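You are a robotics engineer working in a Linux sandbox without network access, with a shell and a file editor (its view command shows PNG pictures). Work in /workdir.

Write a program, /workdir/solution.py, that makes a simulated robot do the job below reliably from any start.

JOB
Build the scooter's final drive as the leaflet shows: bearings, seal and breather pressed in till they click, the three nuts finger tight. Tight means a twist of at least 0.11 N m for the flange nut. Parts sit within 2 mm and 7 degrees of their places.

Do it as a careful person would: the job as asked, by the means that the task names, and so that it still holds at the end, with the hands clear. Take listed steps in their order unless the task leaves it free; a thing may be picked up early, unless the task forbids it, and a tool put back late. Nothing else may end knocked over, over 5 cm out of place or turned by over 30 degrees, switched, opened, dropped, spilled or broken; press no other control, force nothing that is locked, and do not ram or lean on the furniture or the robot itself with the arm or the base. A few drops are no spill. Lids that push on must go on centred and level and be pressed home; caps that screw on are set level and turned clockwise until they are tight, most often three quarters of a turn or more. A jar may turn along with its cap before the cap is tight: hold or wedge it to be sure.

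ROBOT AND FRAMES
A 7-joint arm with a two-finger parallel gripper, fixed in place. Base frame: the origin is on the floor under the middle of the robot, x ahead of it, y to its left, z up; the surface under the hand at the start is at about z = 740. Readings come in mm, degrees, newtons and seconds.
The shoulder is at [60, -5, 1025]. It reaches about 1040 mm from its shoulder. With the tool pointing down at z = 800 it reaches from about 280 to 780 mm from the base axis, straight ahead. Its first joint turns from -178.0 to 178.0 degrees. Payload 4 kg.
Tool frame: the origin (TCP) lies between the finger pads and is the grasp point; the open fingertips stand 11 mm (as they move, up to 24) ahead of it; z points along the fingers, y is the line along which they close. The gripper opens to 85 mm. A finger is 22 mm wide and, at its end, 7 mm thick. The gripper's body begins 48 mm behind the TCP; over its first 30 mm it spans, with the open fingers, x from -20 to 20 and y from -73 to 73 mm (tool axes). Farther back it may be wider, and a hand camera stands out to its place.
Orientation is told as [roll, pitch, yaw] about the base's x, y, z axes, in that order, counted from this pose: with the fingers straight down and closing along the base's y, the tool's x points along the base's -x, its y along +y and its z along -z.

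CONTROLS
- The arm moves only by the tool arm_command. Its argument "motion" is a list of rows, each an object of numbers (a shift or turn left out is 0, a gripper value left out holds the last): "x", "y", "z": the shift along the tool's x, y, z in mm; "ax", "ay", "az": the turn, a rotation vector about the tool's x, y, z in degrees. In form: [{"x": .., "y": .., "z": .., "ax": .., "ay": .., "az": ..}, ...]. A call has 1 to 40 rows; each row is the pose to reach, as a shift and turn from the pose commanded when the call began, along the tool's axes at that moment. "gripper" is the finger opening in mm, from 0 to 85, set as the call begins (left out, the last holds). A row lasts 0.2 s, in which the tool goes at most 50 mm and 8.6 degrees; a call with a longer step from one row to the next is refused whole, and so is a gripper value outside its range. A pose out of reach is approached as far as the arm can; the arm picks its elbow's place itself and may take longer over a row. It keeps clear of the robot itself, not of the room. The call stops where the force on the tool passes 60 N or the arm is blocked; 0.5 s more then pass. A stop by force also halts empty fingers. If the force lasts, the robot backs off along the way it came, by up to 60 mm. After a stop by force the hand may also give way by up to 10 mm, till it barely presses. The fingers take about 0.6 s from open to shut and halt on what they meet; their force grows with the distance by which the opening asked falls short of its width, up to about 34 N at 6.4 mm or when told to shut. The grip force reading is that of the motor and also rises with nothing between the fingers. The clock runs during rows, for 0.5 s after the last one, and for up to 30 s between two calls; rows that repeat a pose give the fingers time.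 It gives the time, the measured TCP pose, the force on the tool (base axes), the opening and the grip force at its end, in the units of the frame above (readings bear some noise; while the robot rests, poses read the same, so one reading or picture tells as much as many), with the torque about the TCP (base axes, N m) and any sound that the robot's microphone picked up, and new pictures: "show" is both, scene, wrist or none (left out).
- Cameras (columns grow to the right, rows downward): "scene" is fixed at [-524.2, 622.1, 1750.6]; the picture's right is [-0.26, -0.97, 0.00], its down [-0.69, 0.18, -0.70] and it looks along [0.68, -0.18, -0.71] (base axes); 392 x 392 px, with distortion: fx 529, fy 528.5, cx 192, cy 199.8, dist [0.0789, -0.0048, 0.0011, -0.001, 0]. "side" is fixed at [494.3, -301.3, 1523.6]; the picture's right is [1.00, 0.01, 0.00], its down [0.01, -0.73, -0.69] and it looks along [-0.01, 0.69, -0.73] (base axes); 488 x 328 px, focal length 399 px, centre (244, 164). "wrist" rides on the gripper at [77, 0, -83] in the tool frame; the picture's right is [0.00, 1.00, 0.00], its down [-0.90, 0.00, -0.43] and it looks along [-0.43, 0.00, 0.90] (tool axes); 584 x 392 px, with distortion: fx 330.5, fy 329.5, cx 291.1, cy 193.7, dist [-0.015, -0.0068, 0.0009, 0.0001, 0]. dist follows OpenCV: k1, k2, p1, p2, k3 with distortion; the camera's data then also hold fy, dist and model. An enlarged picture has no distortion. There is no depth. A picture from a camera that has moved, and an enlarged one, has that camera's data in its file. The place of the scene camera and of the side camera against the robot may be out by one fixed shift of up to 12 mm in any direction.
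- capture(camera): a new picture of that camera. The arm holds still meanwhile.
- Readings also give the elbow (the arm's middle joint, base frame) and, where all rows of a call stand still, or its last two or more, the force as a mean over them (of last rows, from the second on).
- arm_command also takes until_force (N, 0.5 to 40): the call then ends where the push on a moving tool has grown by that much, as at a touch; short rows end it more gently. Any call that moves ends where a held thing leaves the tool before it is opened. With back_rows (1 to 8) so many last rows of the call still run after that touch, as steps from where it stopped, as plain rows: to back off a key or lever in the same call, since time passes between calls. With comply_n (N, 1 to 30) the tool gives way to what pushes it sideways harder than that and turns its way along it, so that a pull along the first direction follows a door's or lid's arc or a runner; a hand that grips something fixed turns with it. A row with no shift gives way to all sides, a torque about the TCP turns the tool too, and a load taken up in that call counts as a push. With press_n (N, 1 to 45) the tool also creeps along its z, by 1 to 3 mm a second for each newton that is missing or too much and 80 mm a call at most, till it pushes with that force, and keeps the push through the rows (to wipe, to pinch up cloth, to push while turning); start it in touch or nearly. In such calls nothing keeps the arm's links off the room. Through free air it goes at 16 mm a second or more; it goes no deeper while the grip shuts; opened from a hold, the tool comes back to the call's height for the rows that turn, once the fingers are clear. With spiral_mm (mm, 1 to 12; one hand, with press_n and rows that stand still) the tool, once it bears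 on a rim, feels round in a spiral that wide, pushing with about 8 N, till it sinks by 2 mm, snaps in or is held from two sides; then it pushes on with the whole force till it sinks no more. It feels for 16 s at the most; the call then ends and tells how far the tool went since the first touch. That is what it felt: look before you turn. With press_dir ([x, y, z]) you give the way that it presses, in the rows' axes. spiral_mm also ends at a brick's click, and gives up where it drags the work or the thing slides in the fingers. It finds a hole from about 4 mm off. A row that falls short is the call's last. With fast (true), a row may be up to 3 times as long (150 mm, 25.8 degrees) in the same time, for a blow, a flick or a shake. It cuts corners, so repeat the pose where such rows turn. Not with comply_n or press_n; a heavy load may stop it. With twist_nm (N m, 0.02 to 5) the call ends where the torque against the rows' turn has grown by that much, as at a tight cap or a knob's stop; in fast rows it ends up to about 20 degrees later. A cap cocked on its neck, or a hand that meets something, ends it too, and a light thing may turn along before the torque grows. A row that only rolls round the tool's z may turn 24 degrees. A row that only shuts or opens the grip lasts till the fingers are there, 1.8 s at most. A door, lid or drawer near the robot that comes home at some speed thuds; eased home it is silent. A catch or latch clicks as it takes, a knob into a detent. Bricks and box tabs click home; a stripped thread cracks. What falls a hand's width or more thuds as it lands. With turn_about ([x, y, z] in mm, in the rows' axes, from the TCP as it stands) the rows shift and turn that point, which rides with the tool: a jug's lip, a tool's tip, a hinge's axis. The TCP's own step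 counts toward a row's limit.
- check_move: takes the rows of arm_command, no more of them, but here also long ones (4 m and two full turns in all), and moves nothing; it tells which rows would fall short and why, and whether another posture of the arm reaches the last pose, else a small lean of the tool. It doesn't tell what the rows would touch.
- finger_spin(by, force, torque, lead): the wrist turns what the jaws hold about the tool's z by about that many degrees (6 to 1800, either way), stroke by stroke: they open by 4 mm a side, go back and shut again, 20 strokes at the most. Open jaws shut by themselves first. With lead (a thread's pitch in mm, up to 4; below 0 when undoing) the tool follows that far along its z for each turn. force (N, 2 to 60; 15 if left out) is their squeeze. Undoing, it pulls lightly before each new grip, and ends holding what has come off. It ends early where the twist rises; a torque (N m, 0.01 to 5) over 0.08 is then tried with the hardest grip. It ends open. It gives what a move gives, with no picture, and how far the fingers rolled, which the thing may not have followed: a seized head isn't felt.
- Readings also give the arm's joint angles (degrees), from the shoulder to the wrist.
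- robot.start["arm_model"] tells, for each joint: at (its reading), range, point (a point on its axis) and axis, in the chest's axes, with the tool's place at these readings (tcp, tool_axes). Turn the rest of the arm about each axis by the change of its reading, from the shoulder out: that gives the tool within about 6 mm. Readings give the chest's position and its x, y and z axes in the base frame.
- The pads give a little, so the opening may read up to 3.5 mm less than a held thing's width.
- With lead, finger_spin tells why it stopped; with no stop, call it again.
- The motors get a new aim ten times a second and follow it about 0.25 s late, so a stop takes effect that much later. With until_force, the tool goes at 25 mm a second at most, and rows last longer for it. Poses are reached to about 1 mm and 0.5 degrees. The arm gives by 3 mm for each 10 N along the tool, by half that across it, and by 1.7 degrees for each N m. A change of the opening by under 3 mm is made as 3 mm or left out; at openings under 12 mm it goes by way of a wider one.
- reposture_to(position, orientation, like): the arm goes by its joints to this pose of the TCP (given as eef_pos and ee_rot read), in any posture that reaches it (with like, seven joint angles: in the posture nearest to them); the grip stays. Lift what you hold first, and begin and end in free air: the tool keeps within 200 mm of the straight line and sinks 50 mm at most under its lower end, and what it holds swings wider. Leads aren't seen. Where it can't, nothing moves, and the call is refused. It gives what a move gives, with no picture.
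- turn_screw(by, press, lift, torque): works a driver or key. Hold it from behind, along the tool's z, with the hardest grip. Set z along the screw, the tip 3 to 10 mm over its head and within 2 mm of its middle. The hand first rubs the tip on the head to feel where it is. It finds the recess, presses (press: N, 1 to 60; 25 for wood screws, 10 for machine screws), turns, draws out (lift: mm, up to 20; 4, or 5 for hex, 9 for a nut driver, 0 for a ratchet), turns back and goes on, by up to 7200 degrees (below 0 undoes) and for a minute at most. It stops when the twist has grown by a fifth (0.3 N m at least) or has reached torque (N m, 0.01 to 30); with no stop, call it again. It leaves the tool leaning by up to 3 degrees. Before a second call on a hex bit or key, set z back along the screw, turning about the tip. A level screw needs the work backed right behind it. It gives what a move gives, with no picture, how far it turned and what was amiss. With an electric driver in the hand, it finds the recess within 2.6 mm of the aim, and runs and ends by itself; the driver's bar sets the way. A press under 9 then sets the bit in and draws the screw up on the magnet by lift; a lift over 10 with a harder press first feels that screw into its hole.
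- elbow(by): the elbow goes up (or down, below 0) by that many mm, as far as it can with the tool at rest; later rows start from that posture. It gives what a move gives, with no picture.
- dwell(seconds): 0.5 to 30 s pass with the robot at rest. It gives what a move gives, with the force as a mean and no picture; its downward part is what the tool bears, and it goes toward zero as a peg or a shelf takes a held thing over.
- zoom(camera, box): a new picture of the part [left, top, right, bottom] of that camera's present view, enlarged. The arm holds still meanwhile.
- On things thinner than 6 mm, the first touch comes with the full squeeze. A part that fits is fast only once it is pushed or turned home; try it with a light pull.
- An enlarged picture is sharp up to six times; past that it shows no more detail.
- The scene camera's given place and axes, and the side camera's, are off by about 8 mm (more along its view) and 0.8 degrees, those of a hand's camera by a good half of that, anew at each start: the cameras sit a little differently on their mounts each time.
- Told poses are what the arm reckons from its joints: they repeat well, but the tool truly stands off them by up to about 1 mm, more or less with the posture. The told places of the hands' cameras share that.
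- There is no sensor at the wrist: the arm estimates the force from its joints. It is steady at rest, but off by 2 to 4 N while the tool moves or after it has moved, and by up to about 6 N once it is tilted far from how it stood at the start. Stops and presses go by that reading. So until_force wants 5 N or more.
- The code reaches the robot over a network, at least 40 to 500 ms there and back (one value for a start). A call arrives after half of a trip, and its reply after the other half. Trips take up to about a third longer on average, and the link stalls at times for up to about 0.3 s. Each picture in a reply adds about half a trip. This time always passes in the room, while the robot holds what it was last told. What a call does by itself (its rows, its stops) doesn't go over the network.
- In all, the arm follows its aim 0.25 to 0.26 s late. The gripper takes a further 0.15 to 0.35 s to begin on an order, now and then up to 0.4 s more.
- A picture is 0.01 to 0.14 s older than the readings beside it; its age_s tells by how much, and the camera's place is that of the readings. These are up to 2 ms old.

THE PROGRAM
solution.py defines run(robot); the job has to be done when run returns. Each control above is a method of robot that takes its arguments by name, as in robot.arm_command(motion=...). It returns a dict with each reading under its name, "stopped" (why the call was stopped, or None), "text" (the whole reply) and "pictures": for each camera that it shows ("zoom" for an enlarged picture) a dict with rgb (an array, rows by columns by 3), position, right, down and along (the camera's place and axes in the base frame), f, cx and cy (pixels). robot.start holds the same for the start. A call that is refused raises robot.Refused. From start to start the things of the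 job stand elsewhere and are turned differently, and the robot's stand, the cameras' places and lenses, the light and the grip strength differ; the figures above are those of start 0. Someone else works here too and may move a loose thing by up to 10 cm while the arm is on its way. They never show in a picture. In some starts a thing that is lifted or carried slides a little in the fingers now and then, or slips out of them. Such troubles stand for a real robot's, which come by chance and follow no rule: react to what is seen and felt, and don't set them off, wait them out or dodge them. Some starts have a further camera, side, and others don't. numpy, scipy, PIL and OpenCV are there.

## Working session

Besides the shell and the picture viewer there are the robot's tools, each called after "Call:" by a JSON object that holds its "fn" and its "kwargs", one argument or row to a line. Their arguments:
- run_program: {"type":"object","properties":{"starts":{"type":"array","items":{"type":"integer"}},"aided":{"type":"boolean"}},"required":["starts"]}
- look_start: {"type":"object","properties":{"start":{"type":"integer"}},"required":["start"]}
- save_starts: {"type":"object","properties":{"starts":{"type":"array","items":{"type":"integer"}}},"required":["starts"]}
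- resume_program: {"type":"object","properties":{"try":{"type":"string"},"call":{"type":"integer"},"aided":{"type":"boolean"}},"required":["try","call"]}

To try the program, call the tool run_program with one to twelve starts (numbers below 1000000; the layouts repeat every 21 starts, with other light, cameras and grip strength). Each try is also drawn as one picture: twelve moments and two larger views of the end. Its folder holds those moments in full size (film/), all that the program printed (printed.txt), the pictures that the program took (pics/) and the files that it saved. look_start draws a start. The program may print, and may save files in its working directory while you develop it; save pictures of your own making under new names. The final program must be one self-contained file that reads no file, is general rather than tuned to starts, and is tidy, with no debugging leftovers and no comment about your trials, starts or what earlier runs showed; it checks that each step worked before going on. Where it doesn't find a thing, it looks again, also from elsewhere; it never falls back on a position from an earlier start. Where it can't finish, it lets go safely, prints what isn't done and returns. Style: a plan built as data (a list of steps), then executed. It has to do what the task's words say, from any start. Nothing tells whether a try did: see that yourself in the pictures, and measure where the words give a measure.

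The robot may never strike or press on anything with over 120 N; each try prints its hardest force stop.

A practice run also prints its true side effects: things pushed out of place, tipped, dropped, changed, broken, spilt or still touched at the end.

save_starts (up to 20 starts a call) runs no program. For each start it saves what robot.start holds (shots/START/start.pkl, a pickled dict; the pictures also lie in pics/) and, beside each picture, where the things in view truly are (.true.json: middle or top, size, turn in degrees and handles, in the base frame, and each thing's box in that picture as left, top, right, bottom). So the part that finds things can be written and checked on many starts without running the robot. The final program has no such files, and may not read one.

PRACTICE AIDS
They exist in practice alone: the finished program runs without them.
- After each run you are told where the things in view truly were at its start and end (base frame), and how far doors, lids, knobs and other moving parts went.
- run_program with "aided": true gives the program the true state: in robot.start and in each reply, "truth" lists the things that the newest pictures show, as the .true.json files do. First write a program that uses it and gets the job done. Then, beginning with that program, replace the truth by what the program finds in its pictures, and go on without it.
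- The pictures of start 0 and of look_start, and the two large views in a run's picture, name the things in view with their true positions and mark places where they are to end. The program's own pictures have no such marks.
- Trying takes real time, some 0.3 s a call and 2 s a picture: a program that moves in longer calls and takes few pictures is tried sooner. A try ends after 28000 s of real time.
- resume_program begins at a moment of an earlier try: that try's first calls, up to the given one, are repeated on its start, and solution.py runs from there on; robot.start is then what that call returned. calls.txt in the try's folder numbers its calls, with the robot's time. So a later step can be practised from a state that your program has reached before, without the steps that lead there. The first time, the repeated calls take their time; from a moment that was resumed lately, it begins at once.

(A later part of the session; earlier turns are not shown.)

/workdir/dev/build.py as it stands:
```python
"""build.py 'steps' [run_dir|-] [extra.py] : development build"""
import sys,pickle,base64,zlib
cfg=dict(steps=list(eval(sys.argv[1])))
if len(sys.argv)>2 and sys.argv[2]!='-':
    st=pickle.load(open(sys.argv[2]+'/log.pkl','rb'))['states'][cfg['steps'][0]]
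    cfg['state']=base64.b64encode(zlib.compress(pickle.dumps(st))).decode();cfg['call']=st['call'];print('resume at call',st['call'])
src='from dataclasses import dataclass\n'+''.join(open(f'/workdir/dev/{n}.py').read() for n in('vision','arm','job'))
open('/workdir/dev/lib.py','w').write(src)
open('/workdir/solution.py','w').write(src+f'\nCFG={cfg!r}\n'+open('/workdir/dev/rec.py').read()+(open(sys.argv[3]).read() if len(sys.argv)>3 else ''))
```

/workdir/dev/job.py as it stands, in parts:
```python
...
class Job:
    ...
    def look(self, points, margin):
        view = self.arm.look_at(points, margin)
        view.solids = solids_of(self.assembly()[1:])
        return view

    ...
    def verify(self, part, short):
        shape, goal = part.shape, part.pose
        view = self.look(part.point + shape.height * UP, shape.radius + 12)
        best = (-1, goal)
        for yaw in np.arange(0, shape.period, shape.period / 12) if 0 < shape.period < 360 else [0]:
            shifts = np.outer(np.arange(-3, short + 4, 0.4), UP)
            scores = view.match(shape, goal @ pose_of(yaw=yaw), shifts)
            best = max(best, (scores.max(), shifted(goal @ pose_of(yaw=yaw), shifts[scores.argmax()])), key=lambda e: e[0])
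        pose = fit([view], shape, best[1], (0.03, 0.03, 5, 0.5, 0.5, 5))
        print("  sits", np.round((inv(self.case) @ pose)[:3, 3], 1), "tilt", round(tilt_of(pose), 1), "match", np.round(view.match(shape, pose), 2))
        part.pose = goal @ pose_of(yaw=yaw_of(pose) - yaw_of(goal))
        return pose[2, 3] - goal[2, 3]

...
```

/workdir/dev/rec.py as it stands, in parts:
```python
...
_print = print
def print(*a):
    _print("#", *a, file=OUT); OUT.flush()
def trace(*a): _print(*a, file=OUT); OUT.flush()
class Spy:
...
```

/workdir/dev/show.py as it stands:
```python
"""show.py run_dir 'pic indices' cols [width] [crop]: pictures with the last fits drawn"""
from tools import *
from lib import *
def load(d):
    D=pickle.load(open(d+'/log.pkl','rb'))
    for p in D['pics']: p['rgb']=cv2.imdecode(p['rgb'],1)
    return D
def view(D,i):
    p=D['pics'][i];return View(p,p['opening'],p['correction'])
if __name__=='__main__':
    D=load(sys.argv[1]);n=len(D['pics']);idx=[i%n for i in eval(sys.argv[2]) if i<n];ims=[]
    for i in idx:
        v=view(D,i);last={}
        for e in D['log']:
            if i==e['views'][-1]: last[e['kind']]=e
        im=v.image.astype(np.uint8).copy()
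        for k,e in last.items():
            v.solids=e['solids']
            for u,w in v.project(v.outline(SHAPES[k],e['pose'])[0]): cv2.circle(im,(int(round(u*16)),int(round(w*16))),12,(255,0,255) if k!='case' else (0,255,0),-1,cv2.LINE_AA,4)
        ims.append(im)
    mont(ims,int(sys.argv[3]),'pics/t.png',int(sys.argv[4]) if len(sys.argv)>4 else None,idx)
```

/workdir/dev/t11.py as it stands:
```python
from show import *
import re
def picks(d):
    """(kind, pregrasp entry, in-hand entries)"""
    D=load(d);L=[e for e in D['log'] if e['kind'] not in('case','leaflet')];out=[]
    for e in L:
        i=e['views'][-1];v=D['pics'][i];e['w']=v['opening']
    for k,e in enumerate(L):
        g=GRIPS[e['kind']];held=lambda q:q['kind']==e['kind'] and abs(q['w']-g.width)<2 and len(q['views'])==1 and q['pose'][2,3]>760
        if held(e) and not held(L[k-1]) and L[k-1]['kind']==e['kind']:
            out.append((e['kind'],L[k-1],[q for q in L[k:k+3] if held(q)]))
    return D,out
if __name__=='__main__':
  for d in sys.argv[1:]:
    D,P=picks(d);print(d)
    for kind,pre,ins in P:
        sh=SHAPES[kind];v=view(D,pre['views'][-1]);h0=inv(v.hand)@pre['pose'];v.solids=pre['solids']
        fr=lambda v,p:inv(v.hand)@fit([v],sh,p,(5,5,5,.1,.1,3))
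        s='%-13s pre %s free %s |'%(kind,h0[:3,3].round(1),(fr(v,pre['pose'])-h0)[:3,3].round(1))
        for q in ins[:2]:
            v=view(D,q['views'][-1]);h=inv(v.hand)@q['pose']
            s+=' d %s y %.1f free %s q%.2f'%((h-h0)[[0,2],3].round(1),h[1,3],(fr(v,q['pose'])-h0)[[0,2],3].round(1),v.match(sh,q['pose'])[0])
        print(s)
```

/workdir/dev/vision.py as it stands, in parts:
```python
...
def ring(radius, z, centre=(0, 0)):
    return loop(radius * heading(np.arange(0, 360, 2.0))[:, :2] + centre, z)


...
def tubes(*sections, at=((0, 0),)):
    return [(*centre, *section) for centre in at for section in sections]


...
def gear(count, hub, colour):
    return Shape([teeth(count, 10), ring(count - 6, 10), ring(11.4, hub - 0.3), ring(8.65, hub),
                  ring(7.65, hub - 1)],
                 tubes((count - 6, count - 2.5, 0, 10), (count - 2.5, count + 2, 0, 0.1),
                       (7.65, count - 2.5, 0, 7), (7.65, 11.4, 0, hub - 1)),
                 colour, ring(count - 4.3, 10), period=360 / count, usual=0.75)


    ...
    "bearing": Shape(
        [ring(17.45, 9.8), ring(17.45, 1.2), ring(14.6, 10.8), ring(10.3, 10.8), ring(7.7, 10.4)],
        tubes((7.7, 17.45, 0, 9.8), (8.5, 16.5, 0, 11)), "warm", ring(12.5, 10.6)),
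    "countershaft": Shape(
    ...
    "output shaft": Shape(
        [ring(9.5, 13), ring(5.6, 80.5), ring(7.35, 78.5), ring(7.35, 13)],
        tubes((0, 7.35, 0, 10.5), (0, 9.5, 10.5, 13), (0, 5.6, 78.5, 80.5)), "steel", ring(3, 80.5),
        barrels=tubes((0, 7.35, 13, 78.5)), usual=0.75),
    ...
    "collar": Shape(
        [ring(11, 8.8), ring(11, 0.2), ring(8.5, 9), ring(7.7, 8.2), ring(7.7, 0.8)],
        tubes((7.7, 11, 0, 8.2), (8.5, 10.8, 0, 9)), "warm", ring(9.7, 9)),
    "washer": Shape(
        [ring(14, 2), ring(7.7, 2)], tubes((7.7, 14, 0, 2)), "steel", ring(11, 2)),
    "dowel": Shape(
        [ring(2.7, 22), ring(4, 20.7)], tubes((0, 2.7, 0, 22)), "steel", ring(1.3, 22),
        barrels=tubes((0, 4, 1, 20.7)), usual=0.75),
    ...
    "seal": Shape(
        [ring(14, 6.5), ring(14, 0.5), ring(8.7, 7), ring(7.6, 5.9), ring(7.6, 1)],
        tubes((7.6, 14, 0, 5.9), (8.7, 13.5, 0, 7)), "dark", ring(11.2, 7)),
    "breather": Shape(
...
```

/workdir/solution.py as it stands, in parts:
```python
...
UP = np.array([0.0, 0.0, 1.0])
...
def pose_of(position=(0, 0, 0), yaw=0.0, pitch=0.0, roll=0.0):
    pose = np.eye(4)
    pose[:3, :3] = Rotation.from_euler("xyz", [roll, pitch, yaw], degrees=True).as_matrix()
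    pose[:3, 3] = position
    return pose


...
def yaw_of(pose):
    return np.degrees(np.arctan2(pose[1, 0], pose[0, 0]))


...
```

```bash
cd /workdir; ls runs/011_start1 runs/015_start1; grep -n "===" runs/011_start1/trace.txt | head -20; sed -n 1,75p runs/011_start1/trace.txt | cut -c1-230 | sed -n 28,75p; cat runs/011_start1/printed.txt | tail -20
```

```text
runs/011_start1:
calls.txt
film
film.png
log.pkl
pics
printed.txt
solution.py
trace.txt

runs/015_start1:
calls.txt
film
film.png
log.pkl
pics
printed.txt
solution.py
trace.txt
33:=== step 0 wide-end bearing from call 30
73:=== step 1 middle bearing from call 53
113:=== step 2 narrow-end bearing from call 76
153:=== step 3 countershaft from call 99
184:=== step 4 output shaft from call 116
215:=== step 5 large gear from call 133
246:=== step 6 collar from call 150
277:=== step 7 input shaft from call 167
308:=== step 8 small gear from call 184
339:=== step 9 washer from call 201
393:    job.arm.lift(0.01) if CFG.get('mark') else None; S[k] = state(job); trace("=== step", k, PLAN[k].name, "from call", NCALL[0]); job.do(PLAN[k])
28 arm 7 {'gripper': 85.0} t 51.2 [6.6, -583.4, 1113.1] [0.1, 25.6, 84.7] F [-0.4, -0.8, 1.7] w 85.3 0.0 
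29 zoom pic 15
30 zoom pic 16
   found [('cover', [585.0, -218.0, 741.0]), ('gasket', [475.0, -121.0, 752.0]), ('large gear', [122.0, -473.0, 745.0]), ('small gear', [37.0, -520.0, 745.0]), ('bearing', [168.0, -680.0, 745.0]), ('bearing', [226.0, -602.0, 745.0
stock 19 True [ 0.47 -2.03  1.1 ] [ 393.55 -414.46  740.84]
=== step 0 wide-end bearing from call 30
31 arm 13 {'gripper': 70.0} t 85.3 [168.7, -733.3, 874.3] [-0.2, 9.8, 98.2] F [-0.4, -1.6, 1.4] w 70.0 0.0 
32 zoom pic 17
   fit bearing [17] [ 220.67 -779.44  740.84] d [-0.15  0.08 -0.  ] yaw 2.2 tilt 0.0 q 0.94
33 arm 6 {'gripper': 44.0} t 87.8 [220.2, -776.9, 791.7] [0.0, 21.0, 107.3] F [-0.4, -1.6, 2.2] w 43.9 0.0 
34 zoom pic 18
   fit bearing [18] [ 221.02 -779.23  740.84] d [-0.15  0.21 -0.  ] yaw 4.4 tilt 0.0 q 0.96
   fit bearing [17, 18] [ 221.27 -779.79  745.04] d [-0.08  0.59 -0.  ] yaw 4.5 tilt 0.0 q 0.79
   fit bearing [17, 18] [ 220.81 -779.33  740.84] d [-0.21 -0.1  -0.  ] yaw 4.4 tilt 0.0 q 0.96
   fit bearing [18] [ 221.01 -779.24  740.84] d [ 0.2   0.09 -0.  ] yaw 4.5 tilt 0.0 q 0.96
35 arm 3 {'until_force': 7} t 90.2 [220.3, -776.1, 768.7] [0.0, 21.0, 109.6] F [0.1, -2.1, 1.5] w 43.9 0.1 
36 zoom pic 19
   fit bearing [19] [ 221.04 -779.08  740.84] d [ 0.03  0.16 -0.  ] yaw 5.6 tilt 0.0 q 0.95
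37 arm 3 {'gripper': 0.0} t 92.4 [220.3, -776.2, 769.1] [0.0, 21.0, 109.6] F [-0.2, -1.9, 1.3] w 34.7 36.5 
38 arm 4 {} t 93.9 [220.5, -776.6, 783.3] [0.0, 21.1, 109.6] F [0.0, -0.6, 1.1] w 34.7 36.2 
39 arm 17 {} t 98.1 [362.0, -442.7, 879.1] [0.0, 21.1, 146.4] F [-0.7, -1.2, 0.1] w 34.7 37.3 
40 zoom pic 20
   fit bearing [20] [ 364.59 -444.14  850.91] d [-0.23  0.2  -0.01] yaw 42.6 tilt 0.1 q 0.84
   fit case [20] [ 393.66 -414.15  740.84] d [0.11 0.3  0.  ] yaw -135.8 tilt 0.0 q 0.85
41 arm 6 {} t 100.5 [361.1, -441.8, 798.1] [-0.1, 21.1, 146.4] F [0.5, -1.8, 1.8] w 34.7 36.8 
42 zoom pic 21
   fit bearing [21] [ 363.67 -443.69  770.09] d [ 0.05 -0.03 -0.01] yaw 42.8 tilt 0.2 q 0.91
   fit case [21] [ 393.77 -414.15  740.84] d [0.11 0.   0.  ] yaw -135.8 tilt 0.0 q 0.83
43 arm 3 {'until_force': 10} t 102.3 [361.2, -441.7, 790.9] [0.3, 20.7, 146.0] F [0.1, -1.9, 1.9] w 34.7 37.1 
# wide-end bearing worth 4.9 short 5.0 [0.1, -1.9, 1.9]
44 arm 2 {} t 103.5 [361.1, -441.7, 790.8] [0.3, 20.7, 146.0] F [0.0, -1.6, 1.7] w 34.7 36.4 
45 arm 3 {'gripper': 41.0} t 105.2 [361.1, -441.7, 790.8] [0.3, 20.7, 146.0] F [-0.2, -1.6, 2.2] w 40.5 0.0 
46 arm 4 {} t 106.6 [361.2, -441.3, 814.0] [0.3, 20.7, 146.0] F [-0.9, -1.7, 0.5] w 40.5 0.0 
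47 zoom pic 22
   fit bearing [22] [ 363.68 -443.45  759.99] d [-0.    0.    0.35] yaw 42.9 tilt 0.2 q 0.93
#   sits [42.  -0.  19.2] tilt 0.2 match [0.93]
48 arm 4 {'gripper': 18.0} t 108.6 [364.3, -443.5, 805.0] [-0.3, -0.1, 146.0] F [0.1, -2.3, 2.0] w 17.7 0.0 
49 arm 2 {'until_force': 8} t 110.2 [364.0, -443.8, 793.6] [-0.3, -0.1, 146.0] F [0.0, -0.6, 3.2] w 17.7 0.1 stopped in row 2: FORCE
50 arm 8 {'press_n': 30.0} t 112.5 [364.0, -444.2, 792.2] [-0.2, 0.1, 146.0] F [-5.4, 5.3, 29.9] w 18.4 2.8 heard: snap
51 arm 4 {} t 114.0 [364.2, -443.9, 792.4] [-0.3, -0.1, 146.0] F [-0.1, -0.7, 2.9] w 17.7 0.0 
#   pressed to -0.6
52 arm 2 {'gripper': 50.0} t 115.2 [364.3, -444.2, 806.6] [-0.3, -0.1, 146.0] F [-0.3, -0.5, 0.9] w 50.3 0.1 
53 zoom pic 23
   fit bearing [23] [ 363.68 -443.46  757.78] d [-0.   -0.    0.14] yaw 43.0 tilt 0.2 q 0.92
#   sits [42.   0.  16.9] tilt 0.2 match [0.92]
=== step 1 middle bearing from call 53
54 arm 13 {'gripper': 70.0} t 118.9 [119.6, -640.2, 874.1] [0.0, -0.4, 95.4] F [-0.1, -1.7, 0.4] w 70.4 0.1 
55 zoom pic 24
END 9 Trouble('the washer is no longer where it was')
```

```bash
cd /workdir; cat runs/013_start1/trace.txt | cut -c1-420 | tail -42; cat runs/013_start1/calls.txt | tail -8; cat shots/1/pics/000_scene.true.json 2>/dev/null | head -c 1500; ls shots shots/1 shots/1/pics
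```

```text
300 zoom pic 17
   fit nut [17] [ 702.63 -141.52  745.04] d [ 0.02 -0.01 -0.  ] yaw 17.8 tilt 0.0 q 0.96
301 arm 3 {'gripper': 0.0} t 494.3 [702.9, -141.4, 773.4] [0.2, 0.3, 138.3] F [0.2, -1.5, 1.4] w 13.9 36.8 
302 arm 4 {} t 495.8 [703.0, -141.3, 787.3] [0.2, 0.3, 138.3] F [-0.5, -2.1, -0.8] w 13.9 36.8 
303 arm 18 {} t 500.3 [446.2, -362.4, 877.2] [0.0, 0.1, 149.9] F [-0.3, -1.4, 0.0] w 13.9 37.2 
304 zoom pic 18
   fit nut [18] [ 445.8  -361.86  848.8 ] d [ 0.2   0.14 -0.  ] yaw 29.5 tilt 0.3 q 0.87
   fit cover [18] [ 393.15 -414.34  770.34] d [ 0.05 -0.02  0.  ] yaw -135.9 tilt 0.0 q 0.68
305 arm 2 {} t 501.9 [446.3, -362.7, 860.4] [0.4, 0.5, 150.5] F [0.0, -0.3, 1.4] w 13.9 36.9 
306 zoom pic 19
   fit nut [19] [ 446.   -362.82  832.49] d [ 0.01  0.04 -0.  ] yaw 30.1 tilt 0.3 q 0.84
   fit cover [19] [ 393.18 -413.96  770.34] d [0.03 0.37 0.  ] yaw -135.9 tilt 0.0 q 0.63
307 arm 3 {'until_force': 10} t 504.2 [446.9, -362.4, 848.3] [0.0, 0.3, 150.0] F [-0.9, -1.8, 2.3] w 13.9 36.6 stopped in row 3: FORCE
# first nut worth 3.0 short 7.2 [-0.9, -1.8, 2.3]
308 arm 2 {} t 505.4 [446.9, -362.4, 848.3] [0.0, 0.3, 150.0] F [1.7, -2.4, 1.1] w 13.9 37.0 
309 arm 3 {'gripper': 20.0} t 506.9 [446.0, -362.4, 848.7] [0.4, 0.6, 150.0] F [-0.9, -2.0, 1.8] w 20.1 0.1 
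310 arm 4 {} t 508.4 [445.8, -362.3, 871.4] [0.4, 0.6, 150.0] F [0.0, -1.2, 0.6] w 20.1 0.0 
311 zoom pic 20
   fit nut [20] [ 446.24 -362.38  819.66] d [0.   0.   0.22] yaw 29.1 tilt 0.2 q 0.91
#   sits [-74.   -0.   78.8] tilt 0.2 match [0.91]
312 arm 2 {'gripper': 23.0} t 510.0 [447.1, -363.0, 866.6] [0.0, -0.3, 149.0] F [-0.3, -1.5, 0.6] w 23.1 0.0 
313 arm 3 {'until_force': 7} t 511.7 [447.1, -362.6, 846.4] [0.0, -0.3, 149.1] F [0.2, -1.2, 0.8] w 23.1 0.1 
314 fin 0 {'by': 1200, 'force': 15, 'torque': 0.2, 'lead': 1.25} t 573.9 [447.6, -361.5, 842.8] [0.1, 0.1, -61.0] F [-0.1, -1.4, 0.5] w 22.1 0.0 fingers rolled: 930.0|strokes: 6
# Traceback (most recent call last):
  File "solution.py", line 1219, in run
    job.arm.lift(0.01) if CFG.get('mark') else None; S[k] = state(job); trace("=== step", k, PLAN[k].name, "from call", NCALL[0]); job.do(PLAN[k])
                                                                                                                                   ~~~~~~^^^^^^^^^
  File "solution.py", line 1158, in do
    self.screw(step, part, short)
    ~~~~~~~~~~^^^^^^^^^^^^^^^^^^^
  File "solution.py", line 1134, in screw
    reply = arm.note(self.robot.finger_spin(by=1200, force=15, torque=0.2, lead=1.25))
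                     ~~~~~~~~~~~~~~~~~~~~~~^^^^^^^^^^^^^^^^^^^^^^^^^^^^^^^^^^^^^^^^^^
  File "solution.py", line 1177, in f
    r = getattr(s.r, n)(**kw); NCALL[0] += 1
    return self._answer()
           ~~~~~~~~~~~~^^
Refused: the controller broke the call off; the robot may have moved

307 504.2 s arm_command
308 505.4 s arm_command
309 506.9 s arm_command
310 508.4 s arm_command
311 508.6 s zoom
312 510.0 s arm_command
313 511.7 s arm_command
314 573.9 s finger_spin
{"time_s": 0.0, "things": [{"name": "gear case on its stand", "centre": [393.0, -414.0, 783.0], "size": [200.0, 130.0, 86.0], "yaw": -136.0, "tilt": 0, "foot_top_z": [740.0, 826.0], "box": [137, 131, 218, 197]}, {"name": "dark countershaft", "centre": [208.0, -528.0, 770.0], "size": [28.0, 28.0, 50.0], "yaw": -131.0, "tilt": 0, "foot_top_z": [744.0, 795.0], "box": [212, 202, 224, 218]}, {"name": "long output shaft", "centre": [162.0, -581.0, 785.0], "size": [19.0, 19.0, 80.0], "yaw": -131.0, "tilt": 0, "foot_top_z": [744.0, 825.0], "box": [236, 209, 246, 233]}, {"name": "golden input shaft", "centre": [117.0, -634.0, 770.0], "size": [28.0, 28.0, 50.0], "yaw": -131.0, "tilt": 0, "foot_top_z": [744.0, 795.0], "box": [258, 233, 272, 250]}, {"name": "large final gear", "centre": [122.0, -472.0, 754.0], "size": [68.0, 68.0, 20.0], "yaw": -131.0, "tilt": 0, "foot_top_z": [744.0, 764.0], "box": [179, 231, 207, 256]}, {"name": "smaller counter gear", "centre": [37.0, -519.0, 752.0], "size": [60.0, 60.0, 16.0], "yaw": -85.0, "tilt": 0, "foot_top_z": [744.0, 760.0], "box": [199, 262, 227, 289]}, {"name": "bronze collar", "centre": [303.0, -634.0, 744.0], "size": [22.0, 22.0, 9.0], "yaw": 129.0, "tilt": 0, "foot_top_z": [740.0, 749.0], "box": [253, 188, 262, 197]}, {"name": "countershaft washer", "centre": [71.0, -688.0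, 752.0], "size": [28.0, 28.0, 2.0], "yaw": -131.0, "tilt": 0, "foot_top_z": [751.0, 753.0], "box": [283, 259, 296, 270]}, {"name": "case dowel", "centre": [19.0, -643.0,shots:
0
1
10
11
12
13
14
15
16
17
18
19
2
20
3
4
5
6
7
8
9

shots/1:
pics
start.pkl

shots/1/pics:
000_scene.json
000_scene.png
000_scene.true.json
000_side.json
000_side.png
000_side.true.json
000_wrist.json
000_wrist.png
000_wrist.true.json
```

```bash
cd /workdir; cp -r dev dev_bak1; python3 - <<'E'
import re
p='dev/vision.py';s=open(p).read()
s=s.replace("[ring(17.45, 9.8), ring(17.45, 1.2), ring(14.6, 10.8)","[ring(17.45, 10.1), ring(17.45, 1.2), ring(14.6, 10.8)").replace("tubes((7.7, 17.45, 0, 9.8)","tubes((7.7, 17.45, 0, 10.1)")
s=s.replace("ring(5.6, 80.5)","ring(5.35, 80.5)").replace("(0, 5.6, 78.5, 80.5)","(0, 5.35, 78.5, 80.5)")
s=s.replace("ring(count - 6, 10)","ring(count - 6.15, 10)").replace("tubes((count - 6, count - 2.5","tubes((count - 6.15, count - 2.5")
s=s.replace("[ring(11, 8.8), ring(11, 0.2), ring(8.5, 9),","[ring(10.95, 8.5), ring(10.95, 0.5), ring(8.32, 9),").replace("tubes((7.7, 11, 0, 8.2), (8.5, 10.8, 0, 9))","tubes((7.7, 10.95, 0, 8.2), (8.32, 10.5, 0, 9))")
s=s.replace("[ring(14, 2), ring(7.7, 2)], tubes((7.7, 14, 0, 2))","[ring(13.9, 1.8), ring(7.7, 2)], tubes((7.7, 13.9, 0, 2))")
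s=s.replace("[ring(2.7, 22), ring(4, 20.7)], tubes((0, 2.7, 0, 22))","[ring(2.8, 22), ring(4, 20.7), ring(4, 1.2)], tubes((0, 2.8, 0, 22))")
s=s.replace("""[ring(14, 6.5), ring(14, 0.5), ring(8.7, 7), ring(7.6, 5.9), ring(7.6, 1)],
        tubes((7.6, 14, 0, 5.9), (8.7, 13.5, 0, 7)), "dark", ring(11.2, 7))""","""[ring(14, 7.3), ring(14, 0.5), ring(8.7, 8), ring(7.6, 6.9), ring(7.6, 1)],
        tubes((7.6, 14, 0, 6.9), (8.7, 13.5, 0, 8)), "dark", ring(11.2, 8))""")
open(p,'w').write(s)
E
python3 dev/build.py "range(0,19)"; cd dev; sed -i 's#^#&#' t12.py; cd ..; grep -o '"name": "oil seal"[^}]*' shots/1/pics/000_scene.true.json; grep -o '"name": "red breather[^}]*' shots/1/pics/000_scene.true.json;grep -o '"name": "flange nut[^}]*' shots/1/pics/000_scene.true.json; time python3 dev/t12.py
```

```text
"name": "flange nut", "centre": [702.0, -142.0, 750.0], "size": [18.0, 18.0, 12.0], "yaw": -131.0, "tilt": 0, "foot_top_z": [744.0, 756.0]
bearing 48
    ('17.4', '10.1') n 2424 dr -0.03 dz 0.16 mad 0.06
    ('17.4', '1.2') n 1110 dr -0.00 dz -0.08 mad 0.04
    ('14.6', '10.8') n 2158 dr -0.06 dz -0.03 mad 0.04
    ('10.3', '10.8') n 1536 dr 0.06 dz -0.03 mad 0.05
    ('7.7', '10.4') n 1146 dr -0.09 dz -0.03 mad 0.06
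countershaft 14
    ('top',) n 687 dr -0.01 dz -0.01 mad 0.07
    ('5.3', '50.5') n 277 dr 0.03 dz 0.08 mad 0.04
    ('7.3', '48.5') n 291 dr 0.04 dz 0.00 mad 0.03
    ('barrel',) n 194 dr 0.05 dz 0.00 mad 0.04
output shaft 12
    ('9.5', '13.0') n 237 dr 0.09 dz -0.06 mad 0.08
    ('5.3', '80.5') n 240 dr -0.00 dz 0.04 mad 0.07
    ('7.3', '78.5') n 215 dr 0.04 dz -0.02 mad 0.12
    ('7.3', '13.0') n 142 dr -0.05 dz 0.05 mad 0.05
    ('barrel',) n 605 dr 0.02 dz 0.00 mad 0.09
large gear 16
    ('top',) n 2496 dr -0.08 dz 0.07 mad 0.05
    ('29.5', '10.0') n 547 dr 0.08 dz 0.09 mad 0.04
    ('34.0', '10.0') n 291 dr -0.00 dz 0.04 mad 0.06
    ('25.8', '10.0') n 862 dr -0.00 dz 0.09 mad 0.04
    ('11.4', '19.7') n 550 dr 0.05 dz -0.17 mad 0.09
    ('8.6', '20.0') n 419 dr -0.02 dz 0.10 mad 0.03
    ('7.6', '19.0') n 383 dr -0.02 dz -0.01 mad 0.03
collar 16
    ('10.9', '8.5') n 518 dr 0.01 dz -0.08 mad 0.04
    ('10.9', '0.5') n 185 dr -0.07 dz 0.06 mad 0.05
    ('8.3', '9.0') n 397 dr 0.00 dz -0.04 mad 0.03
    ('7.7', '8.2') n 351 dr 0.06 dz -0.03 mad 0.05
    ('7.7', '0.8') n 211 dr 0.07 dz 0.07 mad 0.03
input shaft 12
    ('top',) n 521 dr 0.01 dz -0.03 mad 0.08
    ('5.3', '50.0') n 237 dr 0.06 dz 0.13 mad 0.04
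    ('7.3', '48.0') n 253 dr 0.02 dz -0.05 mad 0.04
    ('barrel',) n 74 dr 0.03 dz 0.00 mad 0.05
small gear 16
    ('top',) n 2122 dr -0.04 dz 0.07 mad 0.05
    ('25.5', '10.0') n 453 dr 0.13 dz 0.11 mad 0.04
    ('30.0', '10.0') n 240 dr 0.07 dz 0.05 mad 0.04
    ('21.8', '10.0') n 728 dr 0.03 dz 0.04 mad 0.04
    ('11.4', '15.7') n 548 dr 0.09 dz -0.14 mad 0.09
    ('8.6', '16.0') n 425 dr -0.02 dz 0.10 mad 0.03
    ('7.6', '15.0') n 379 dr -0.00 dz -0.05 mad 0.04
washer 16
    ('13.9', '1.8') n 611 dr -0.03 dz 0.11 mad 0.05
    ('7.7', '2.0') n 365 dr 0.02 dz -0.12 mad 0.05
dowel 7
    ('2.8', '22.0') n 139 dr 0.01 dz 0.01 mad 0.02
    ('4.0', '20.7') n 128 dr 0.01 dz 0.00 mad 0.03
    ('4.0', '1.2') n 54 dr 0.08 dz -0.01 mad 0.08
    ('barrel',) n 107 dr 0.00 dz -0.00 mad 0.04
nut 16
    ('top',) n 578 dr -0.04 dz -0.10 mad 0.05
    ('4.4', '12.0') n 320 dr 0.03 dz 0.01 mad 0.06
    ('9.0', '1.5') n 216 dr -0.02 dz 0.08 mad 0.04
seal 4
    ('14.0', '7.3') n 135 dr 0.03 dz -0.15 mad 0.04
    ('14.0', '0.5') n 78 dr -0.11 dz 0.04 mad 0.05
    ('8.7', '8.0') n 102 dr -0.03 dz 0.03 mad 0.05
    ('7.6', '6.9') n 92 dr 0.03 dz 0.07 mad 0.04
    ('7.6', '1.0') n 44 dr 0.07 dz 0.01 mad 0.02
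breather 4
    ('5.5', '15.0') n 80 dr 0.03 dz 0.03 mad 0.03
    ('7.5', '13.0') n 87 dr 0.00 dz -0.04 mad 0.02
    ('7.5', '0.3') n 46 dr -0.02 dz 0.01 mad 0.03
    ('barrel',) n 36 dr 0.02 dz 0.00 mad 0.04
real	0m9.621s
user	0m9.488s
sys	0m1.185s
```

```bash
cd /workdir; python3 dev/t11.py runs/011_start1 runs/011_start7 runs/012_start1 runs/013_start1 runs/015_start1
```

```text
runs/011_start1
bearing       pre [-7.4 -0.1 27.2] free [ 0.1  0.  -0.1] | d [0.1 0. ] y -0.3 free [-0.1  0.3] q0.84 d [0.2 0.1] y -0.3 free [-0.   0.3] q0.91
bearing       pre [ 0.3 -0.1 25.3] free [-0.2  0.   0.3] | d [0.1 0. ] y -0.5 free [-0.   0.2] q0.89 d [0.2 0. ] y -0.5 free [0.1 0.1] q0.90
bearing       pre [-0.6 -0.1 25.6] free [ 0.1 -0.  -0.1] | d [0.1 0. ] y -0.4 free [-0.   0.2] q0.76 d [0.2 0. ] y -0.3 free [-0.1  0.4] q0.78
countershaft  pre [ 0.2  0.1 52.4] free [ 0.4  0.  -0.5] | d [ 0.3 -0. ] y -0.3 free [ 0.5 -0.3] q0.57 d [ 0.3 -0. ] y -0.3 free [ 1.  -0.8] q0.57
output shaft  pre [-0.1 -0.7 72.1] free [ 0.4  0.  -0.5] | d [ 0.1 -0. ] y -0.4 free [ 0.4 -0.2] q0.58 d [0.1 0. ] y -0.4 free [-0.1  0.1] q0.60
large gear    pre [-0.1  0.2 36. ] free [-0.1  0.   0.2] | d [0.2 0.1] y -0.4 free [-0.   0.4] q0.67 d [0.2 0.1] y -0.4 free [0.  0.3] q0.70
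collar        pre [ 0.2 -0.  25.3] free [ 0.1  0.  -0.1] | d [0.3 0. ] y -0.6 free [-0.   0.3] q0.84 d [0.2 0. ] y -0.2 free [-0.2  0.5] q0.83
input shaft   pre [-0.1 -0.2 61. ] free [ 0.8  0.  -1.1] | d [0.2 0. ] y -0.3 free [ 0.4 -0.3] q0.65 d [ 0.1 -0. ] y -0.3 free [ 0.4 -0.3] q0.67
small gear    pre [ 0.3  0.1 35.2] free [-0.  0.  0.] | d [0.1 0. ] y -0.4 free [-0.   0.2] q0.82 d [0.1 0.1] y -0.4 free [0.1 0.1] q0.83
runs/011_start7
bearing       pre [-4.7  0.1 26.2] free [-0.3 -0.   0.4] | d [0.1 0. ] y 0.2 free [-0.4  0.8] q0.86 d [0.1 0.1] y 0.3 free [-0.3  0.6] q0.90
bearing       pre [-0.8 -0.  26.1] free [-0.1  0.   0.2] | d [0.1 0. ] y 0.2 free [-0.1  0.4] q0.90 d [0. 0.] y 0.2 free [-0.3  0.6] q0.89
bearing       pre [ 0.3 -0.1 25.7] free [-0.1  0.   0.2] | d [-0.2  0. ] y 0.2 free [-0.2  0.1] q0.92 d [-0.3  0. ] y 0.2 free [-0.3  0. ] q0.90
countershaft  pre [-0.1  0.3 52.9] free [ 0.4 -0.  -0.5] | d [ 0.1 -0. ] y 0.2 free [ 0.6 -0.6] q0.64 d [ 0.2 -0. ] y 0.2 free [ 0.8 -0.8] q0.53
output shaft  pre [ 0.7 -0.7 72.3] free [ 0.1  0.  -0.2] | d [-0.1  0. ] y -0.0 free [-0.3  0.5] q0.63 d [-0.2  0. ] y -0.0 free [-0.4  0.5] q0.61
large gear    pre [ 0.7  0.5 35.1] free [-0.1  0.   0.1] | d [0.1 0.1] y 0.3 free [-0.1  0.4] q0.73 d [0.1 0.1] y 0.3 free [-0.1  0.3] q0.74
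collar        pre [-1.1  0.4 26.1] free [0.  0.  0.1] | d [0.4 0. ] y 0.5 free [-0.4  0.9] q0.85 d [0.4 0. ] y 0.5 free [-0.5  1. ] q0.84
input shaft   pre [-0.   0.8 60.8] free [ 0.8 -0.  -1.1] | d [ 0.3 -0. ] y 0.2 free [ 0.9 -0.8] q0.62 d [ 0.3 -0. ] y 0.2 free [ 0.8 -0.7] q0.75
small gear    pre [ 0.6 -0.1 35.3] free [ 0.1  0.  -0.1] | d [0.2 0. ] y 0.3 free [-0.   0.3] q0.82 d [0.1 0.1] y 0.3 free [0.  0.3] q0.86
runs/012_start1
washer        pre [-0.3  0.2 18.6] free [ 0.2  0.  -0.3] | d [-0.8  0. ] y -0.9 free [-0.3 -0.6] q0.84 d [-0.8  0. ] y -0.9 free [-0.4 -0.5] q0.77
dowel         pre [ 3.3 -0.3 36.1] free [ 0.4  0.  -0.5] | d [ 0.2 -0. ] y -0.4 free [-0.2  0.5] q0.41 d [ 0.2 -0. ] y -0.4 free [ 0.3 -0.1] q0.40
dowel         pre [ 3.1 -0.4 36.8] free [ 0.4  0.  -0.5] | d [-0.6  0. ] y -0.2 free [ 0.2 -1.1] q0.37 d [-0.6 -0. ] y -0.5 free [-0.4 -0.3] q0.48
runs/013_start1
cover         pre [-0.6  0.  69.3] free [-0.  0.  0.] | d [0.2 0.1] y -0.4 free [0.1 0.3] q0.73 d [0.2 0.2] y -0.3 free [0.1 0.3] q0.74
nut           pre [ 0.  -0.5 28.2] free [-0.7  0.   0.9] | d [0.1 0. ] y -0.3 free [-0.2  0.4] q0.87 d [0.1 0. ] y -0.4 free [-0.5  0.8] q0.84
runs/015_start1
nut           pre [-0.2 -0.1 27.2] free [-0.7  0.   1. ] | d [-1.6 -0. ] y -0.6 free [-0.7 -1.1] q0.88 d [-1.6 -0. ] y -0.6 free [-1.  -0.7] q0.86
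nut           pre [-0.4  0.3 27.2] free [-0.3 -0.   0.3] | d [0.3 0. ] y -0.5 free [-0.5  1. ] q0.90 d [0.2 0. ] y -0.6 free [-0.5  1. ] q0.90
nut           pre [ 0.2 -0.1 27.2] free [-0.4 -0.   0.6] | d [0.2 0. ] y -0.4 free [-0.2  0.6] q0.89 d [0.2 0. ] y -0.4 free [-0.4  0.8] q0.89
seal          pre [-0.2 -0.2 25.2] free [ 0.5  0.  -0.1] | d [ 0.2 -0. ] y -0.4 free [0.  0.6] q0.69 d [ 0.2 -0. ] y -0.4 free [-0.   0.7] q0.62
breather      pre [ 0.4 -0.1 28. ] free [ 0.1 -0.  -0.1] | d [-0.3  0. ] y -0.4 free [-0.7  0.7] q0.74 d [-0.3  0. ] y -0.4 free [-0.6  0.5] q0.76
```

Call:
{"fn": "resume_program", "kwargs": {
  "try": "013_start1",
  "call": 294,
  "aided": true
}}

```text
start 1: the program ran to its end; ended at 619 s after 43 calls; force stops 0; side effects: gb gasket broken; picture: runs/016_start1/film.png
truly, at the start (base frame, mm): gear case on its stand middle [393.0, -414.0, 783.0], turned -136.0 degrees; dark countershaft middle [208.0, -528.0, 770.0], turned -131.0 degrees; long output shaft middle [162.0, -581.0, 785.0], turned -131.0 degrees; golden input shaft middle [117.0, -634.0, 770.0], turned -131.0 degrees; large final gear middle [122.0, -472.0, 754.0], turned -131.0 degrees; smaller counter gear middle [37.0, -519.0, 752.0], turned -85.0 degrees; bronze collar middle [303.0, -634.0, 744.0], turned 129.0 degrees; countershaft washer middle [71.0, -688.0, 752.0], turned -131.0 degrees; case dowel middle [19.0, -643.0, 755.0], turned -131.0 degrees; case dowel middle [-26.0, -605.0, 755.0], turned -131.0 degrees; green case gasket middle [473.0, -122.0, 752.0], turned -131.0 degrees; gear case cover middle [583.0, -219.0, 774.0], turned -131.0 degrees; ball bearing middle [220.0, -779.0, 745.0], turned 78.0 degrees; ball bearing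 middle [226.0, -600.0, 749.0], turned 157.0 degrees; ball bearing middle [168.0, -679.0, 749.0], turned -131.0 degrees; flange nut middle [702.0, -142.0, 750.0], turned -131.0 degrees
truly, at the end (base frame, mm): gear case on its stand middle [393.0, -414.0, 783.0], turned -136.0 degrees; long output shaft middle [363.0, -444.0, 798.0], turned -116.0 degrees; case dowel middle [436.0, -424.0, 768.0], turned 130.0 degrees; green case gasket middle [392.0, -414.0, 769.0], turned -136.0 degrees; gear case cover middle [392.0, -414.0, 799.0], turned -136.0 degrees; flange nut middle [446.0, -362.0, 817.0], turned 175.0 degrees; flange nut middle [661.0, -106.0, 750.0], turned -131.0 degrees; flange nut middle [619.0, -69.0, 750.0], turned -131.0 degrees; oil seal middle [578.0, -33.0, 748.0], turned -131.0 degrees; red breather cap middle [537.0, 3.0, 751.0], turned -131.0 degrees; final drive leaflet middle [590.0, -563.0, 873.0], turned -137.0 degrees; gear cover tray middle [543.0, -156.0, 745.0], turned -131.0 degrees; gear tray middle [109.0, -582.0, 747.0], turned -131.0 degrees
```

```bash
cd /workdir; cat runs/016_start1/trace.txt | cut -c1-700 | sed -n 16,100p
```

```text
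303 34s arm 16 {} t 499.0 [447.3, -362.4, 879.2] [-0.1, 0.1, 103.3] F [0.0, -1.4, 0.0] w 13.9 37.4 
304 zoom pic 3
   fit nut [3] [ 447.42 -362.06  851.74] d [ 0.04 -0.    0.  ] yaw -16.3 tilt 0.1 q 0.89
   fit cover [3] [ 393.83 -414.15  770.34] d [-0.27  0.17 -0.  ] yaw -136.0 tilt 0.0 q 0.71
305 38s arm 2 {} t 500.6 [447.0, -363.1, 859.9] [-0.2, 0.1, 103.3] F [0.1, -1.6, 0.2] w 13.9 36.8 
306 zoom pic 4
   fit nut [4] [ 447.19 -362.85  832.44] d [ 0.04 -0.   -0.  ] yaw -16.4 tilt 0.1 q 0.90
   fit cover [4] [ 393.96 -413.94  770.34] d [ 0.13  0.21 -0.  ] yaw -136.1 tilt 0.0 q 0.80
307 52s arm 3 {'until_force': 10} t 502.8 [447.0, -362.7, 847.5] [-0.2, 0.1, 103.3] F [0.5, -1.3, 0.9] w 13.9 36.7 stopped in row 3: FORCE
# first nut height 7.4
308 61s arm 2 {} t 503.9 [447.0, -362.7, 847.5] [-0.2, 0.1, 103.3] F [0.6, -1.3, 0.5] w 13.9 37.5 
309 67s arm 3 {'gripper': 20.0} t 505.4 [447.0, -362.7, 847.5] [-0.2, 0.1, 103.3] F [0.4, -1.1, 0.4] w 20.1 0.0 
310 69s arm 4 {} t 506.9 [446.9, -363.0, 870.2] [-0.2, 0.2, 103.3] F [-0.8, -1.5, -0.1] w 20.1 0.0 
311 zoom pic 5
   fit nut [5] [ 447.2  -362.54  820.41] d [-0.   -0.    0.37] yaw -17.4 tilt 0.1 q 0.85
#   sits 7.6 tilt 0.1 match [0.85]
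312 77s arm 20 {'gripper': 23.0} t 512.0 [447.8, -362.5, 868.6] [-0.2, 0.0, -100.9] F [-0.4, -1.8, 0.2] w 23.1 0.0 
313 80s arm 4 {'gripper': 23.0} t 513.5 [448.0, -362.7, 868.6] [-0.1, -0.1, -77.8] F [-0.5, -1.2, 1.4] w 23.1 0.0 
314 82s arm 3 {'until_force': 7} t 515.2 [447.4, -362.8, 848.9] [-0.1, -0.1, -77.8] F [-1.0, -1.9, 1.7] w 23.1 0.0 
315 139s arm 14 {'gripper': 11.0} t 520.9 [447.3, -362.4, 847.7] [0.1, 0.3, -18.7] F [-5.4, 1.2, 1.3] w 13.9 10.6 
316 157s arm 14 {'gripper': 23.0} t 526.8 [447.8, -363.0, 848.0] [0.2, -0.1, -78.1] F [-0.1, -1.6, 0.8] w 22.8 0.0 
317 215s arm 14 {'gripper': 11.0} t 532.5 [447.0, -362.2, 846.0] [-0.1, 0.1, -18.7] F [-5.0, 4.1, 0.7] w 13.9 11.1 
318 239s arm 14 {'gripper': 23.0} t 538.9 [447.0, -362.8, 846.9] [0.1, 0.0, -78.2] F [0.1, -0.1, 0.9] w 23.5 0.1 
319 294s arm 14 {'gripper': 11.0} t 544.3 [447.0, -362.4, 844.9] [0.2, 0.2, -18.9] F [-4.1, 2.0, 1.2] w 13.9 11.1 
320 314s arm 14 {'gripper': 23.0} t 550.7 [447.8, -363.2, 846.3] [0.2, 0.1, -78.1] F [0.0, -1.0, 0.8] w 23.5 0.1 
321 365s arm 14 {'gripper': 11.0} t 556.1 [446.9, -362.2, 843.9] [0.2, 0.3, -18.5] F [-6.3, 2.5, 1.0] w 13.9 11.0 
322 387s arm 14 {'gripper': 23.0} t 562.5 [447.5, -363.4, 844.3] [0.1, -0.2, -78.1] F [-0.7, -1.5, 1.1] w 23.5 0.0 
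323 439s arm 14 {'gripper': 11.0} t 567.9 [447.4, -362.5, 843.0] [-0.3, 0.1, -18.5] F [-2.1, 0.2, 0.7] w 13.9 10.8 
324 452s arm 14 {'gripper': 23.0} t 573.4 [447.6, -362.7, 843.6] [0.2, -0.1, -78.3] F [1.2, -1.3, 1.2] w 23.5 0.0 
325 524s arm 14 {'gripper': 11.0} t 578.8 [446.8, -362.2, 842.3] [-0.1, 0.3, -18.5] F [-5.3, 1.2, 0.7] w 13.9 11.2 
326 550s arm 14 {'gripper': 23.0} t 584.9 [447.5, -363.5, 842.9] [0.1, 0.0, -78.3] F [-1.7, -1.9, 1.5] w 22.8 0.1 
327 592s arm 8 {'gripper': 11.0} t 588.0 [446.7, -362.0, 841.2] [-0.1, 0.0, 132.5] F [-4.6, 1.3, 2.1] w 13.9 10.9 
328 618s arm 3 {'gripper': 23.0} t 590.5 [446.8, -362.0, 841.3] [0.0, 0.1, 132.2] F [0.0, -0.6, 1.6] w 23.5 0.1 
329 620s arm 2 {} t 591.7 [447.3, -362.6, 864.3] [0.0, 0.1, 132.7] F [0.4, -2.1, 0.8] w 23.5 0.2 
330 zoom pic 6
   fit nut [6] [ 447.2  -362.54  814.42] d [-0.   -0.    0.38] yaw 12.4 tilt 0.1 q 0.91
#   sits 1.6 tilt 0.1 match [0.91]
331 627s arm 16 {'gripper': 23.0} t 596.0 [448.3, -363.0, 861.9] [0.0, 0.1, -107.7] F [0.2, -1.0, 0.0] w 23.5 0.1 
332 629s arm 3 {'until_force': 7} t 597.7 [447.8, -362.5, 841.7] [-0.1, 0.1, -107.8] F [0.0, -1.4, -0.3] w 23.5 0.2 
333 802s fin 0 {'by': 300, 'force': 15, 'torque': 0.2, 'lead': 1.25} t 615.6 [446.8, -362.2, 840.8] [-0.1, -0.3, 86.1] F [-1.0, -1.0, 1.9] w 22.1 0.0 fingers rolled: 216.0|strokes: 3|stopped: the twist at the wrist rose to the torque asked for
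# the twist at the wrist rose to the torque asked for {'stopped': 'the twist at the wrist rose to the torque asked for', 'time_s': 615.6, 'eef_pos': [446.8, -362.2, 840.8], 'ee_rot': [-0.1, -0.3, 86.1], 'contact_force': [-1.0, -1.0, 1.9], 'mean force': [-0.76, -0.96, 1.86], 'torque': [0.11, 0.07, -0.04], 'opening': 22.1, 'gripper_force': 0.0, 'joint angles': [-15.2, 49.9, 51.6, 86.8, -42.1, 64.2, -18.1], 'elbow': [371.9, -93.0, 1292.1], 'chest position': [0.0, 0.1, 1024.9], 'chest axes': [[1.0, 0.0, 0.0], [0.0, 1.0, 0.0], [0.0, 0.0, 1.0]], 'fingers rolled': 216.0, 'strokes': 3}
334 804s arm 2 {} t 616.7 [446.4, -362.6, 862.9] [-0.1, -0.2, 86.1] F [-0.6, -0.7, 1.0] w 22.1 0.2 
335 zoom pic 7
   fit nut [7] [ 447.2  -362.54  813.  ] d [-0.   -0.    0.56] yaw 26.8 tilt 0.0 q 0.71
#   sits 0.2 tilt 0.0 match [0.71]
336 808s arm 2 {} t 618.2 [446.9, -362.5, 880.9] [-0.1, -0.2, 86.1] F [-0.1, -1.4, 0.5] w 22.1 0.0 
337 zoom pic 8
```

```bash
cd /workdir; python3 - <<'E'
import pickle
D=pickle.load(open('runs/016_start1/log.pkl','rb'))
for i in (5,6,7,8):
    print(i,[t for t in D['pics'][i]['truth'] if 'nut' in t['name'] or 'cover' in t['name']])
E
python3 dev/show.py runs/016_start1 "[5,6,7,8]" 2 500
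```

```text
5 [{'name': 'gear case cover', 'centre': [392.0, -414.0, 799.0], 'size': [170.0, 102.0, 60.0], 'yaw': -136.0, 'tilt': 0, 'foot_top_z': [769.0, 829.0]}, {'name': 'flange nut', 'centre': [446.0, -362.0, 825.0], 'size': [18.0, 18.0, 12.0], 'yaw': -166.0, 'tilt': 0, 'foot_top_z': [819.0, 831.0]}, {'name': 'flange nut', 'centre': [661.0, -106.0, 750.0], 'size': [18.0, 18.0, 12.0], 'yaw': -131.0, 'tilt': 0, 'foot_top_z': [744.0, 756.0]}, {'name': 'flange nut', 'centre': [619.0, -69.0, 750.0], 'size': [18.0, 18.0, 12.0], 'yaw': -131.0, 'tilt': 0, 'foot_top_z': [744.0, 756.0]}, {'name': 'gear cover tray', 'centre': [543.0, -156.0, 745.0], 'size': [300.0, 300.0, 11.0], 'yaw': -131.0, 'tilt': 0, 'foot_top_z': [740.0, 751.0]}]
6 [{'name': 'gear case cover', 'centre': [392.0, -414.0, 799.0], 'size': [170.0, 102.0, 60.0], 'yaw': -136.0, 'tilt': 0, 'foot_top_z': [769.0, 829.0]}, {'name': 'flange nut', 'centre': [446.0, -362.0, 818.0], 'size': [18.0, 18.0, 12.0], 'yaw': 42.0, 'tilt': 0, 'foot_top_z': [812.0, 824.0]}, {'name': 'flange nut', 'centre': [661.0, -106.0, 750.0], 'size': [18.0, 18.0, 12.0], 'yaw': -131.0, 'tilt': 0, 'foot_top_z': [744.0, 756.0]}, {'name': 'flange nut', 'centre': [619.0, -69.0, 750.0], 'size': [18.0, 18.0, 12.0], 'yaw': -131.0, 'tilt': 0, 'foot_top_z': [744.0, 756.0]}, {'name': 'gear cover tray', 'centre': [543.0, -156.0, 745.0], 'size': [300.0, 300.0, 11.0], 'yaw': -131.0, 'tilt': 0, 'foot_top_z': [740.0, 751.0]}]
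7 [{'name': 'gear case cover', 'centre': [392.0, -414.0, 799.0], 'size': [170.0, 102.0, 60.0], 'yaw': -136.0, 'tilt': 0, 'foot_top_z': [769.0, 830.0]}, {'name': 'flange nut', 'centre': [446.0, -362.0, 817.0], 'size': [18.0, 18.0, 12.0], 'yaw': 175.0, 'tilt': 0, 'foot_top_z': [811.0, 823.0]}, {'name': 'flange nut', 'centre': [661.0, -106.0, 750.0], 'size': [18.0, 18.0, 12.0], 'yaw': -131.0, 'tilt': 0, 'foot_top_z': [744.0, 756.0]}, {'name': 'flange nut', 'centre': [619.0, -69.0, 750.0], 'size': [18.0, 18.0, 12.0], 'yaw': -131.0, 'tilt': 0, 'foot_top_z': [744.0, 756.0]}, {'name': 'gear cover tray', 'centre': [543.0, -156.0, 745.0], 'size': [300.0, 300.0, 11.0], 'yaw': -131.0, 'tilt': 0, 'foot_top_z': [740.0, 751.0]}]
8 [{'name': 'gear case cover', 'centre': [392.0, -414.0, 799.0], 'size': [170.0, 102.0, 60.0], 'yaw': -136.0, 'tilt': 0, 'foot_top_z': [769.0, 830.0]}, {'name': 'flange nut', 'centre': [446.0, -362.0, 817.0], 'size': [18.0, 18.0, 12.0], 'yaw': 175.0, 'tilt': 0, 'foot_top_z': [811.0, 823.0]}, {'name': 'flange nut', 'centre': [661.0, -106.0, 750.0], 'size': [18.0, 18.0, 12.0], 'yaw': -131.0, 'tilt': 0, 'foot_top_z': [744.0, 756.0]}, {'name': 'flange nut', 'centre': [619.0, -69.0, 750.0], 'size': [18.0, 18.0, 12.0], 'yaw': -131.0, 'tilt': 0, 'foot_top_z': [744.0, 756.0]}, {'name': 'gear cover tray', 'centre': [543.0, -156.0, 745.0], 'size': [300.0, 300.0, 11.0], 'yaw': -131.0, 'tilt': 0, 'foot_top_z': [740.0, 751.0]}]
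```

View /workdir/pics/t.png

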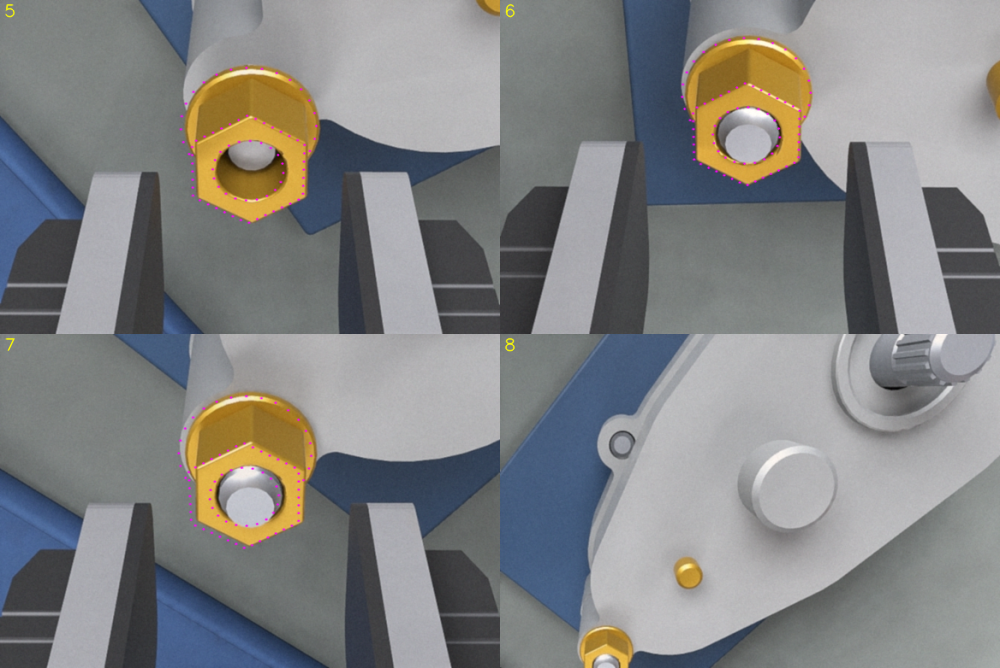

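```bash
cd /workdir; python3 - <<'E'
p='dev/job.py';s=open(p).read()
s=s.replace('''        view = self.look(part.point + shape.height * UP, shape.radius + 12)
        home = self.case @ pose_of(step.place, yaw_of(inv(self.case) @ part.pose))
''','''        view = self.look(part.point + shape.height * UP, max(40, shape.radius + 12))
        solids, view.solids = view.solids, np.vstack([view.solids, part.solids])
        self.check_case(view)
        view.solids = solids
        home = self.case @ pose_of(step.place, yaw_of(inv(self.case) @ part.pose))
''')
s=s.replace('''            if self.gauge(step, part) < 1.2:''','''            print("clicked", arm.clicked)
            if self.gauge(step, part) < 1.2:''')
open(p,'w').write(s)
p='dev/rec.py';s=open(p).read()
s=s.replace('''def print(*a):
    _print("#", *a, file=OUT); OUT.flush()''','''def print(*a):
    _print("#", *a, file=OUT); OUT.flush()
    if any(w in str(a) for w in ("TROUBLE", "NOT SEEN", "HIGH")): _print(*a)''')
open(p,'w').write(s)
open('dev/noscrew.py','w').write('''
Job.screw = lambda s, step, nut: None
''')
E
python3 dev/build.py "range(0,19)" - dev/noscrew.py; python3 -c "import ast;ast.parse(open('solution.py').read())"
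```

```text
(no output)
```

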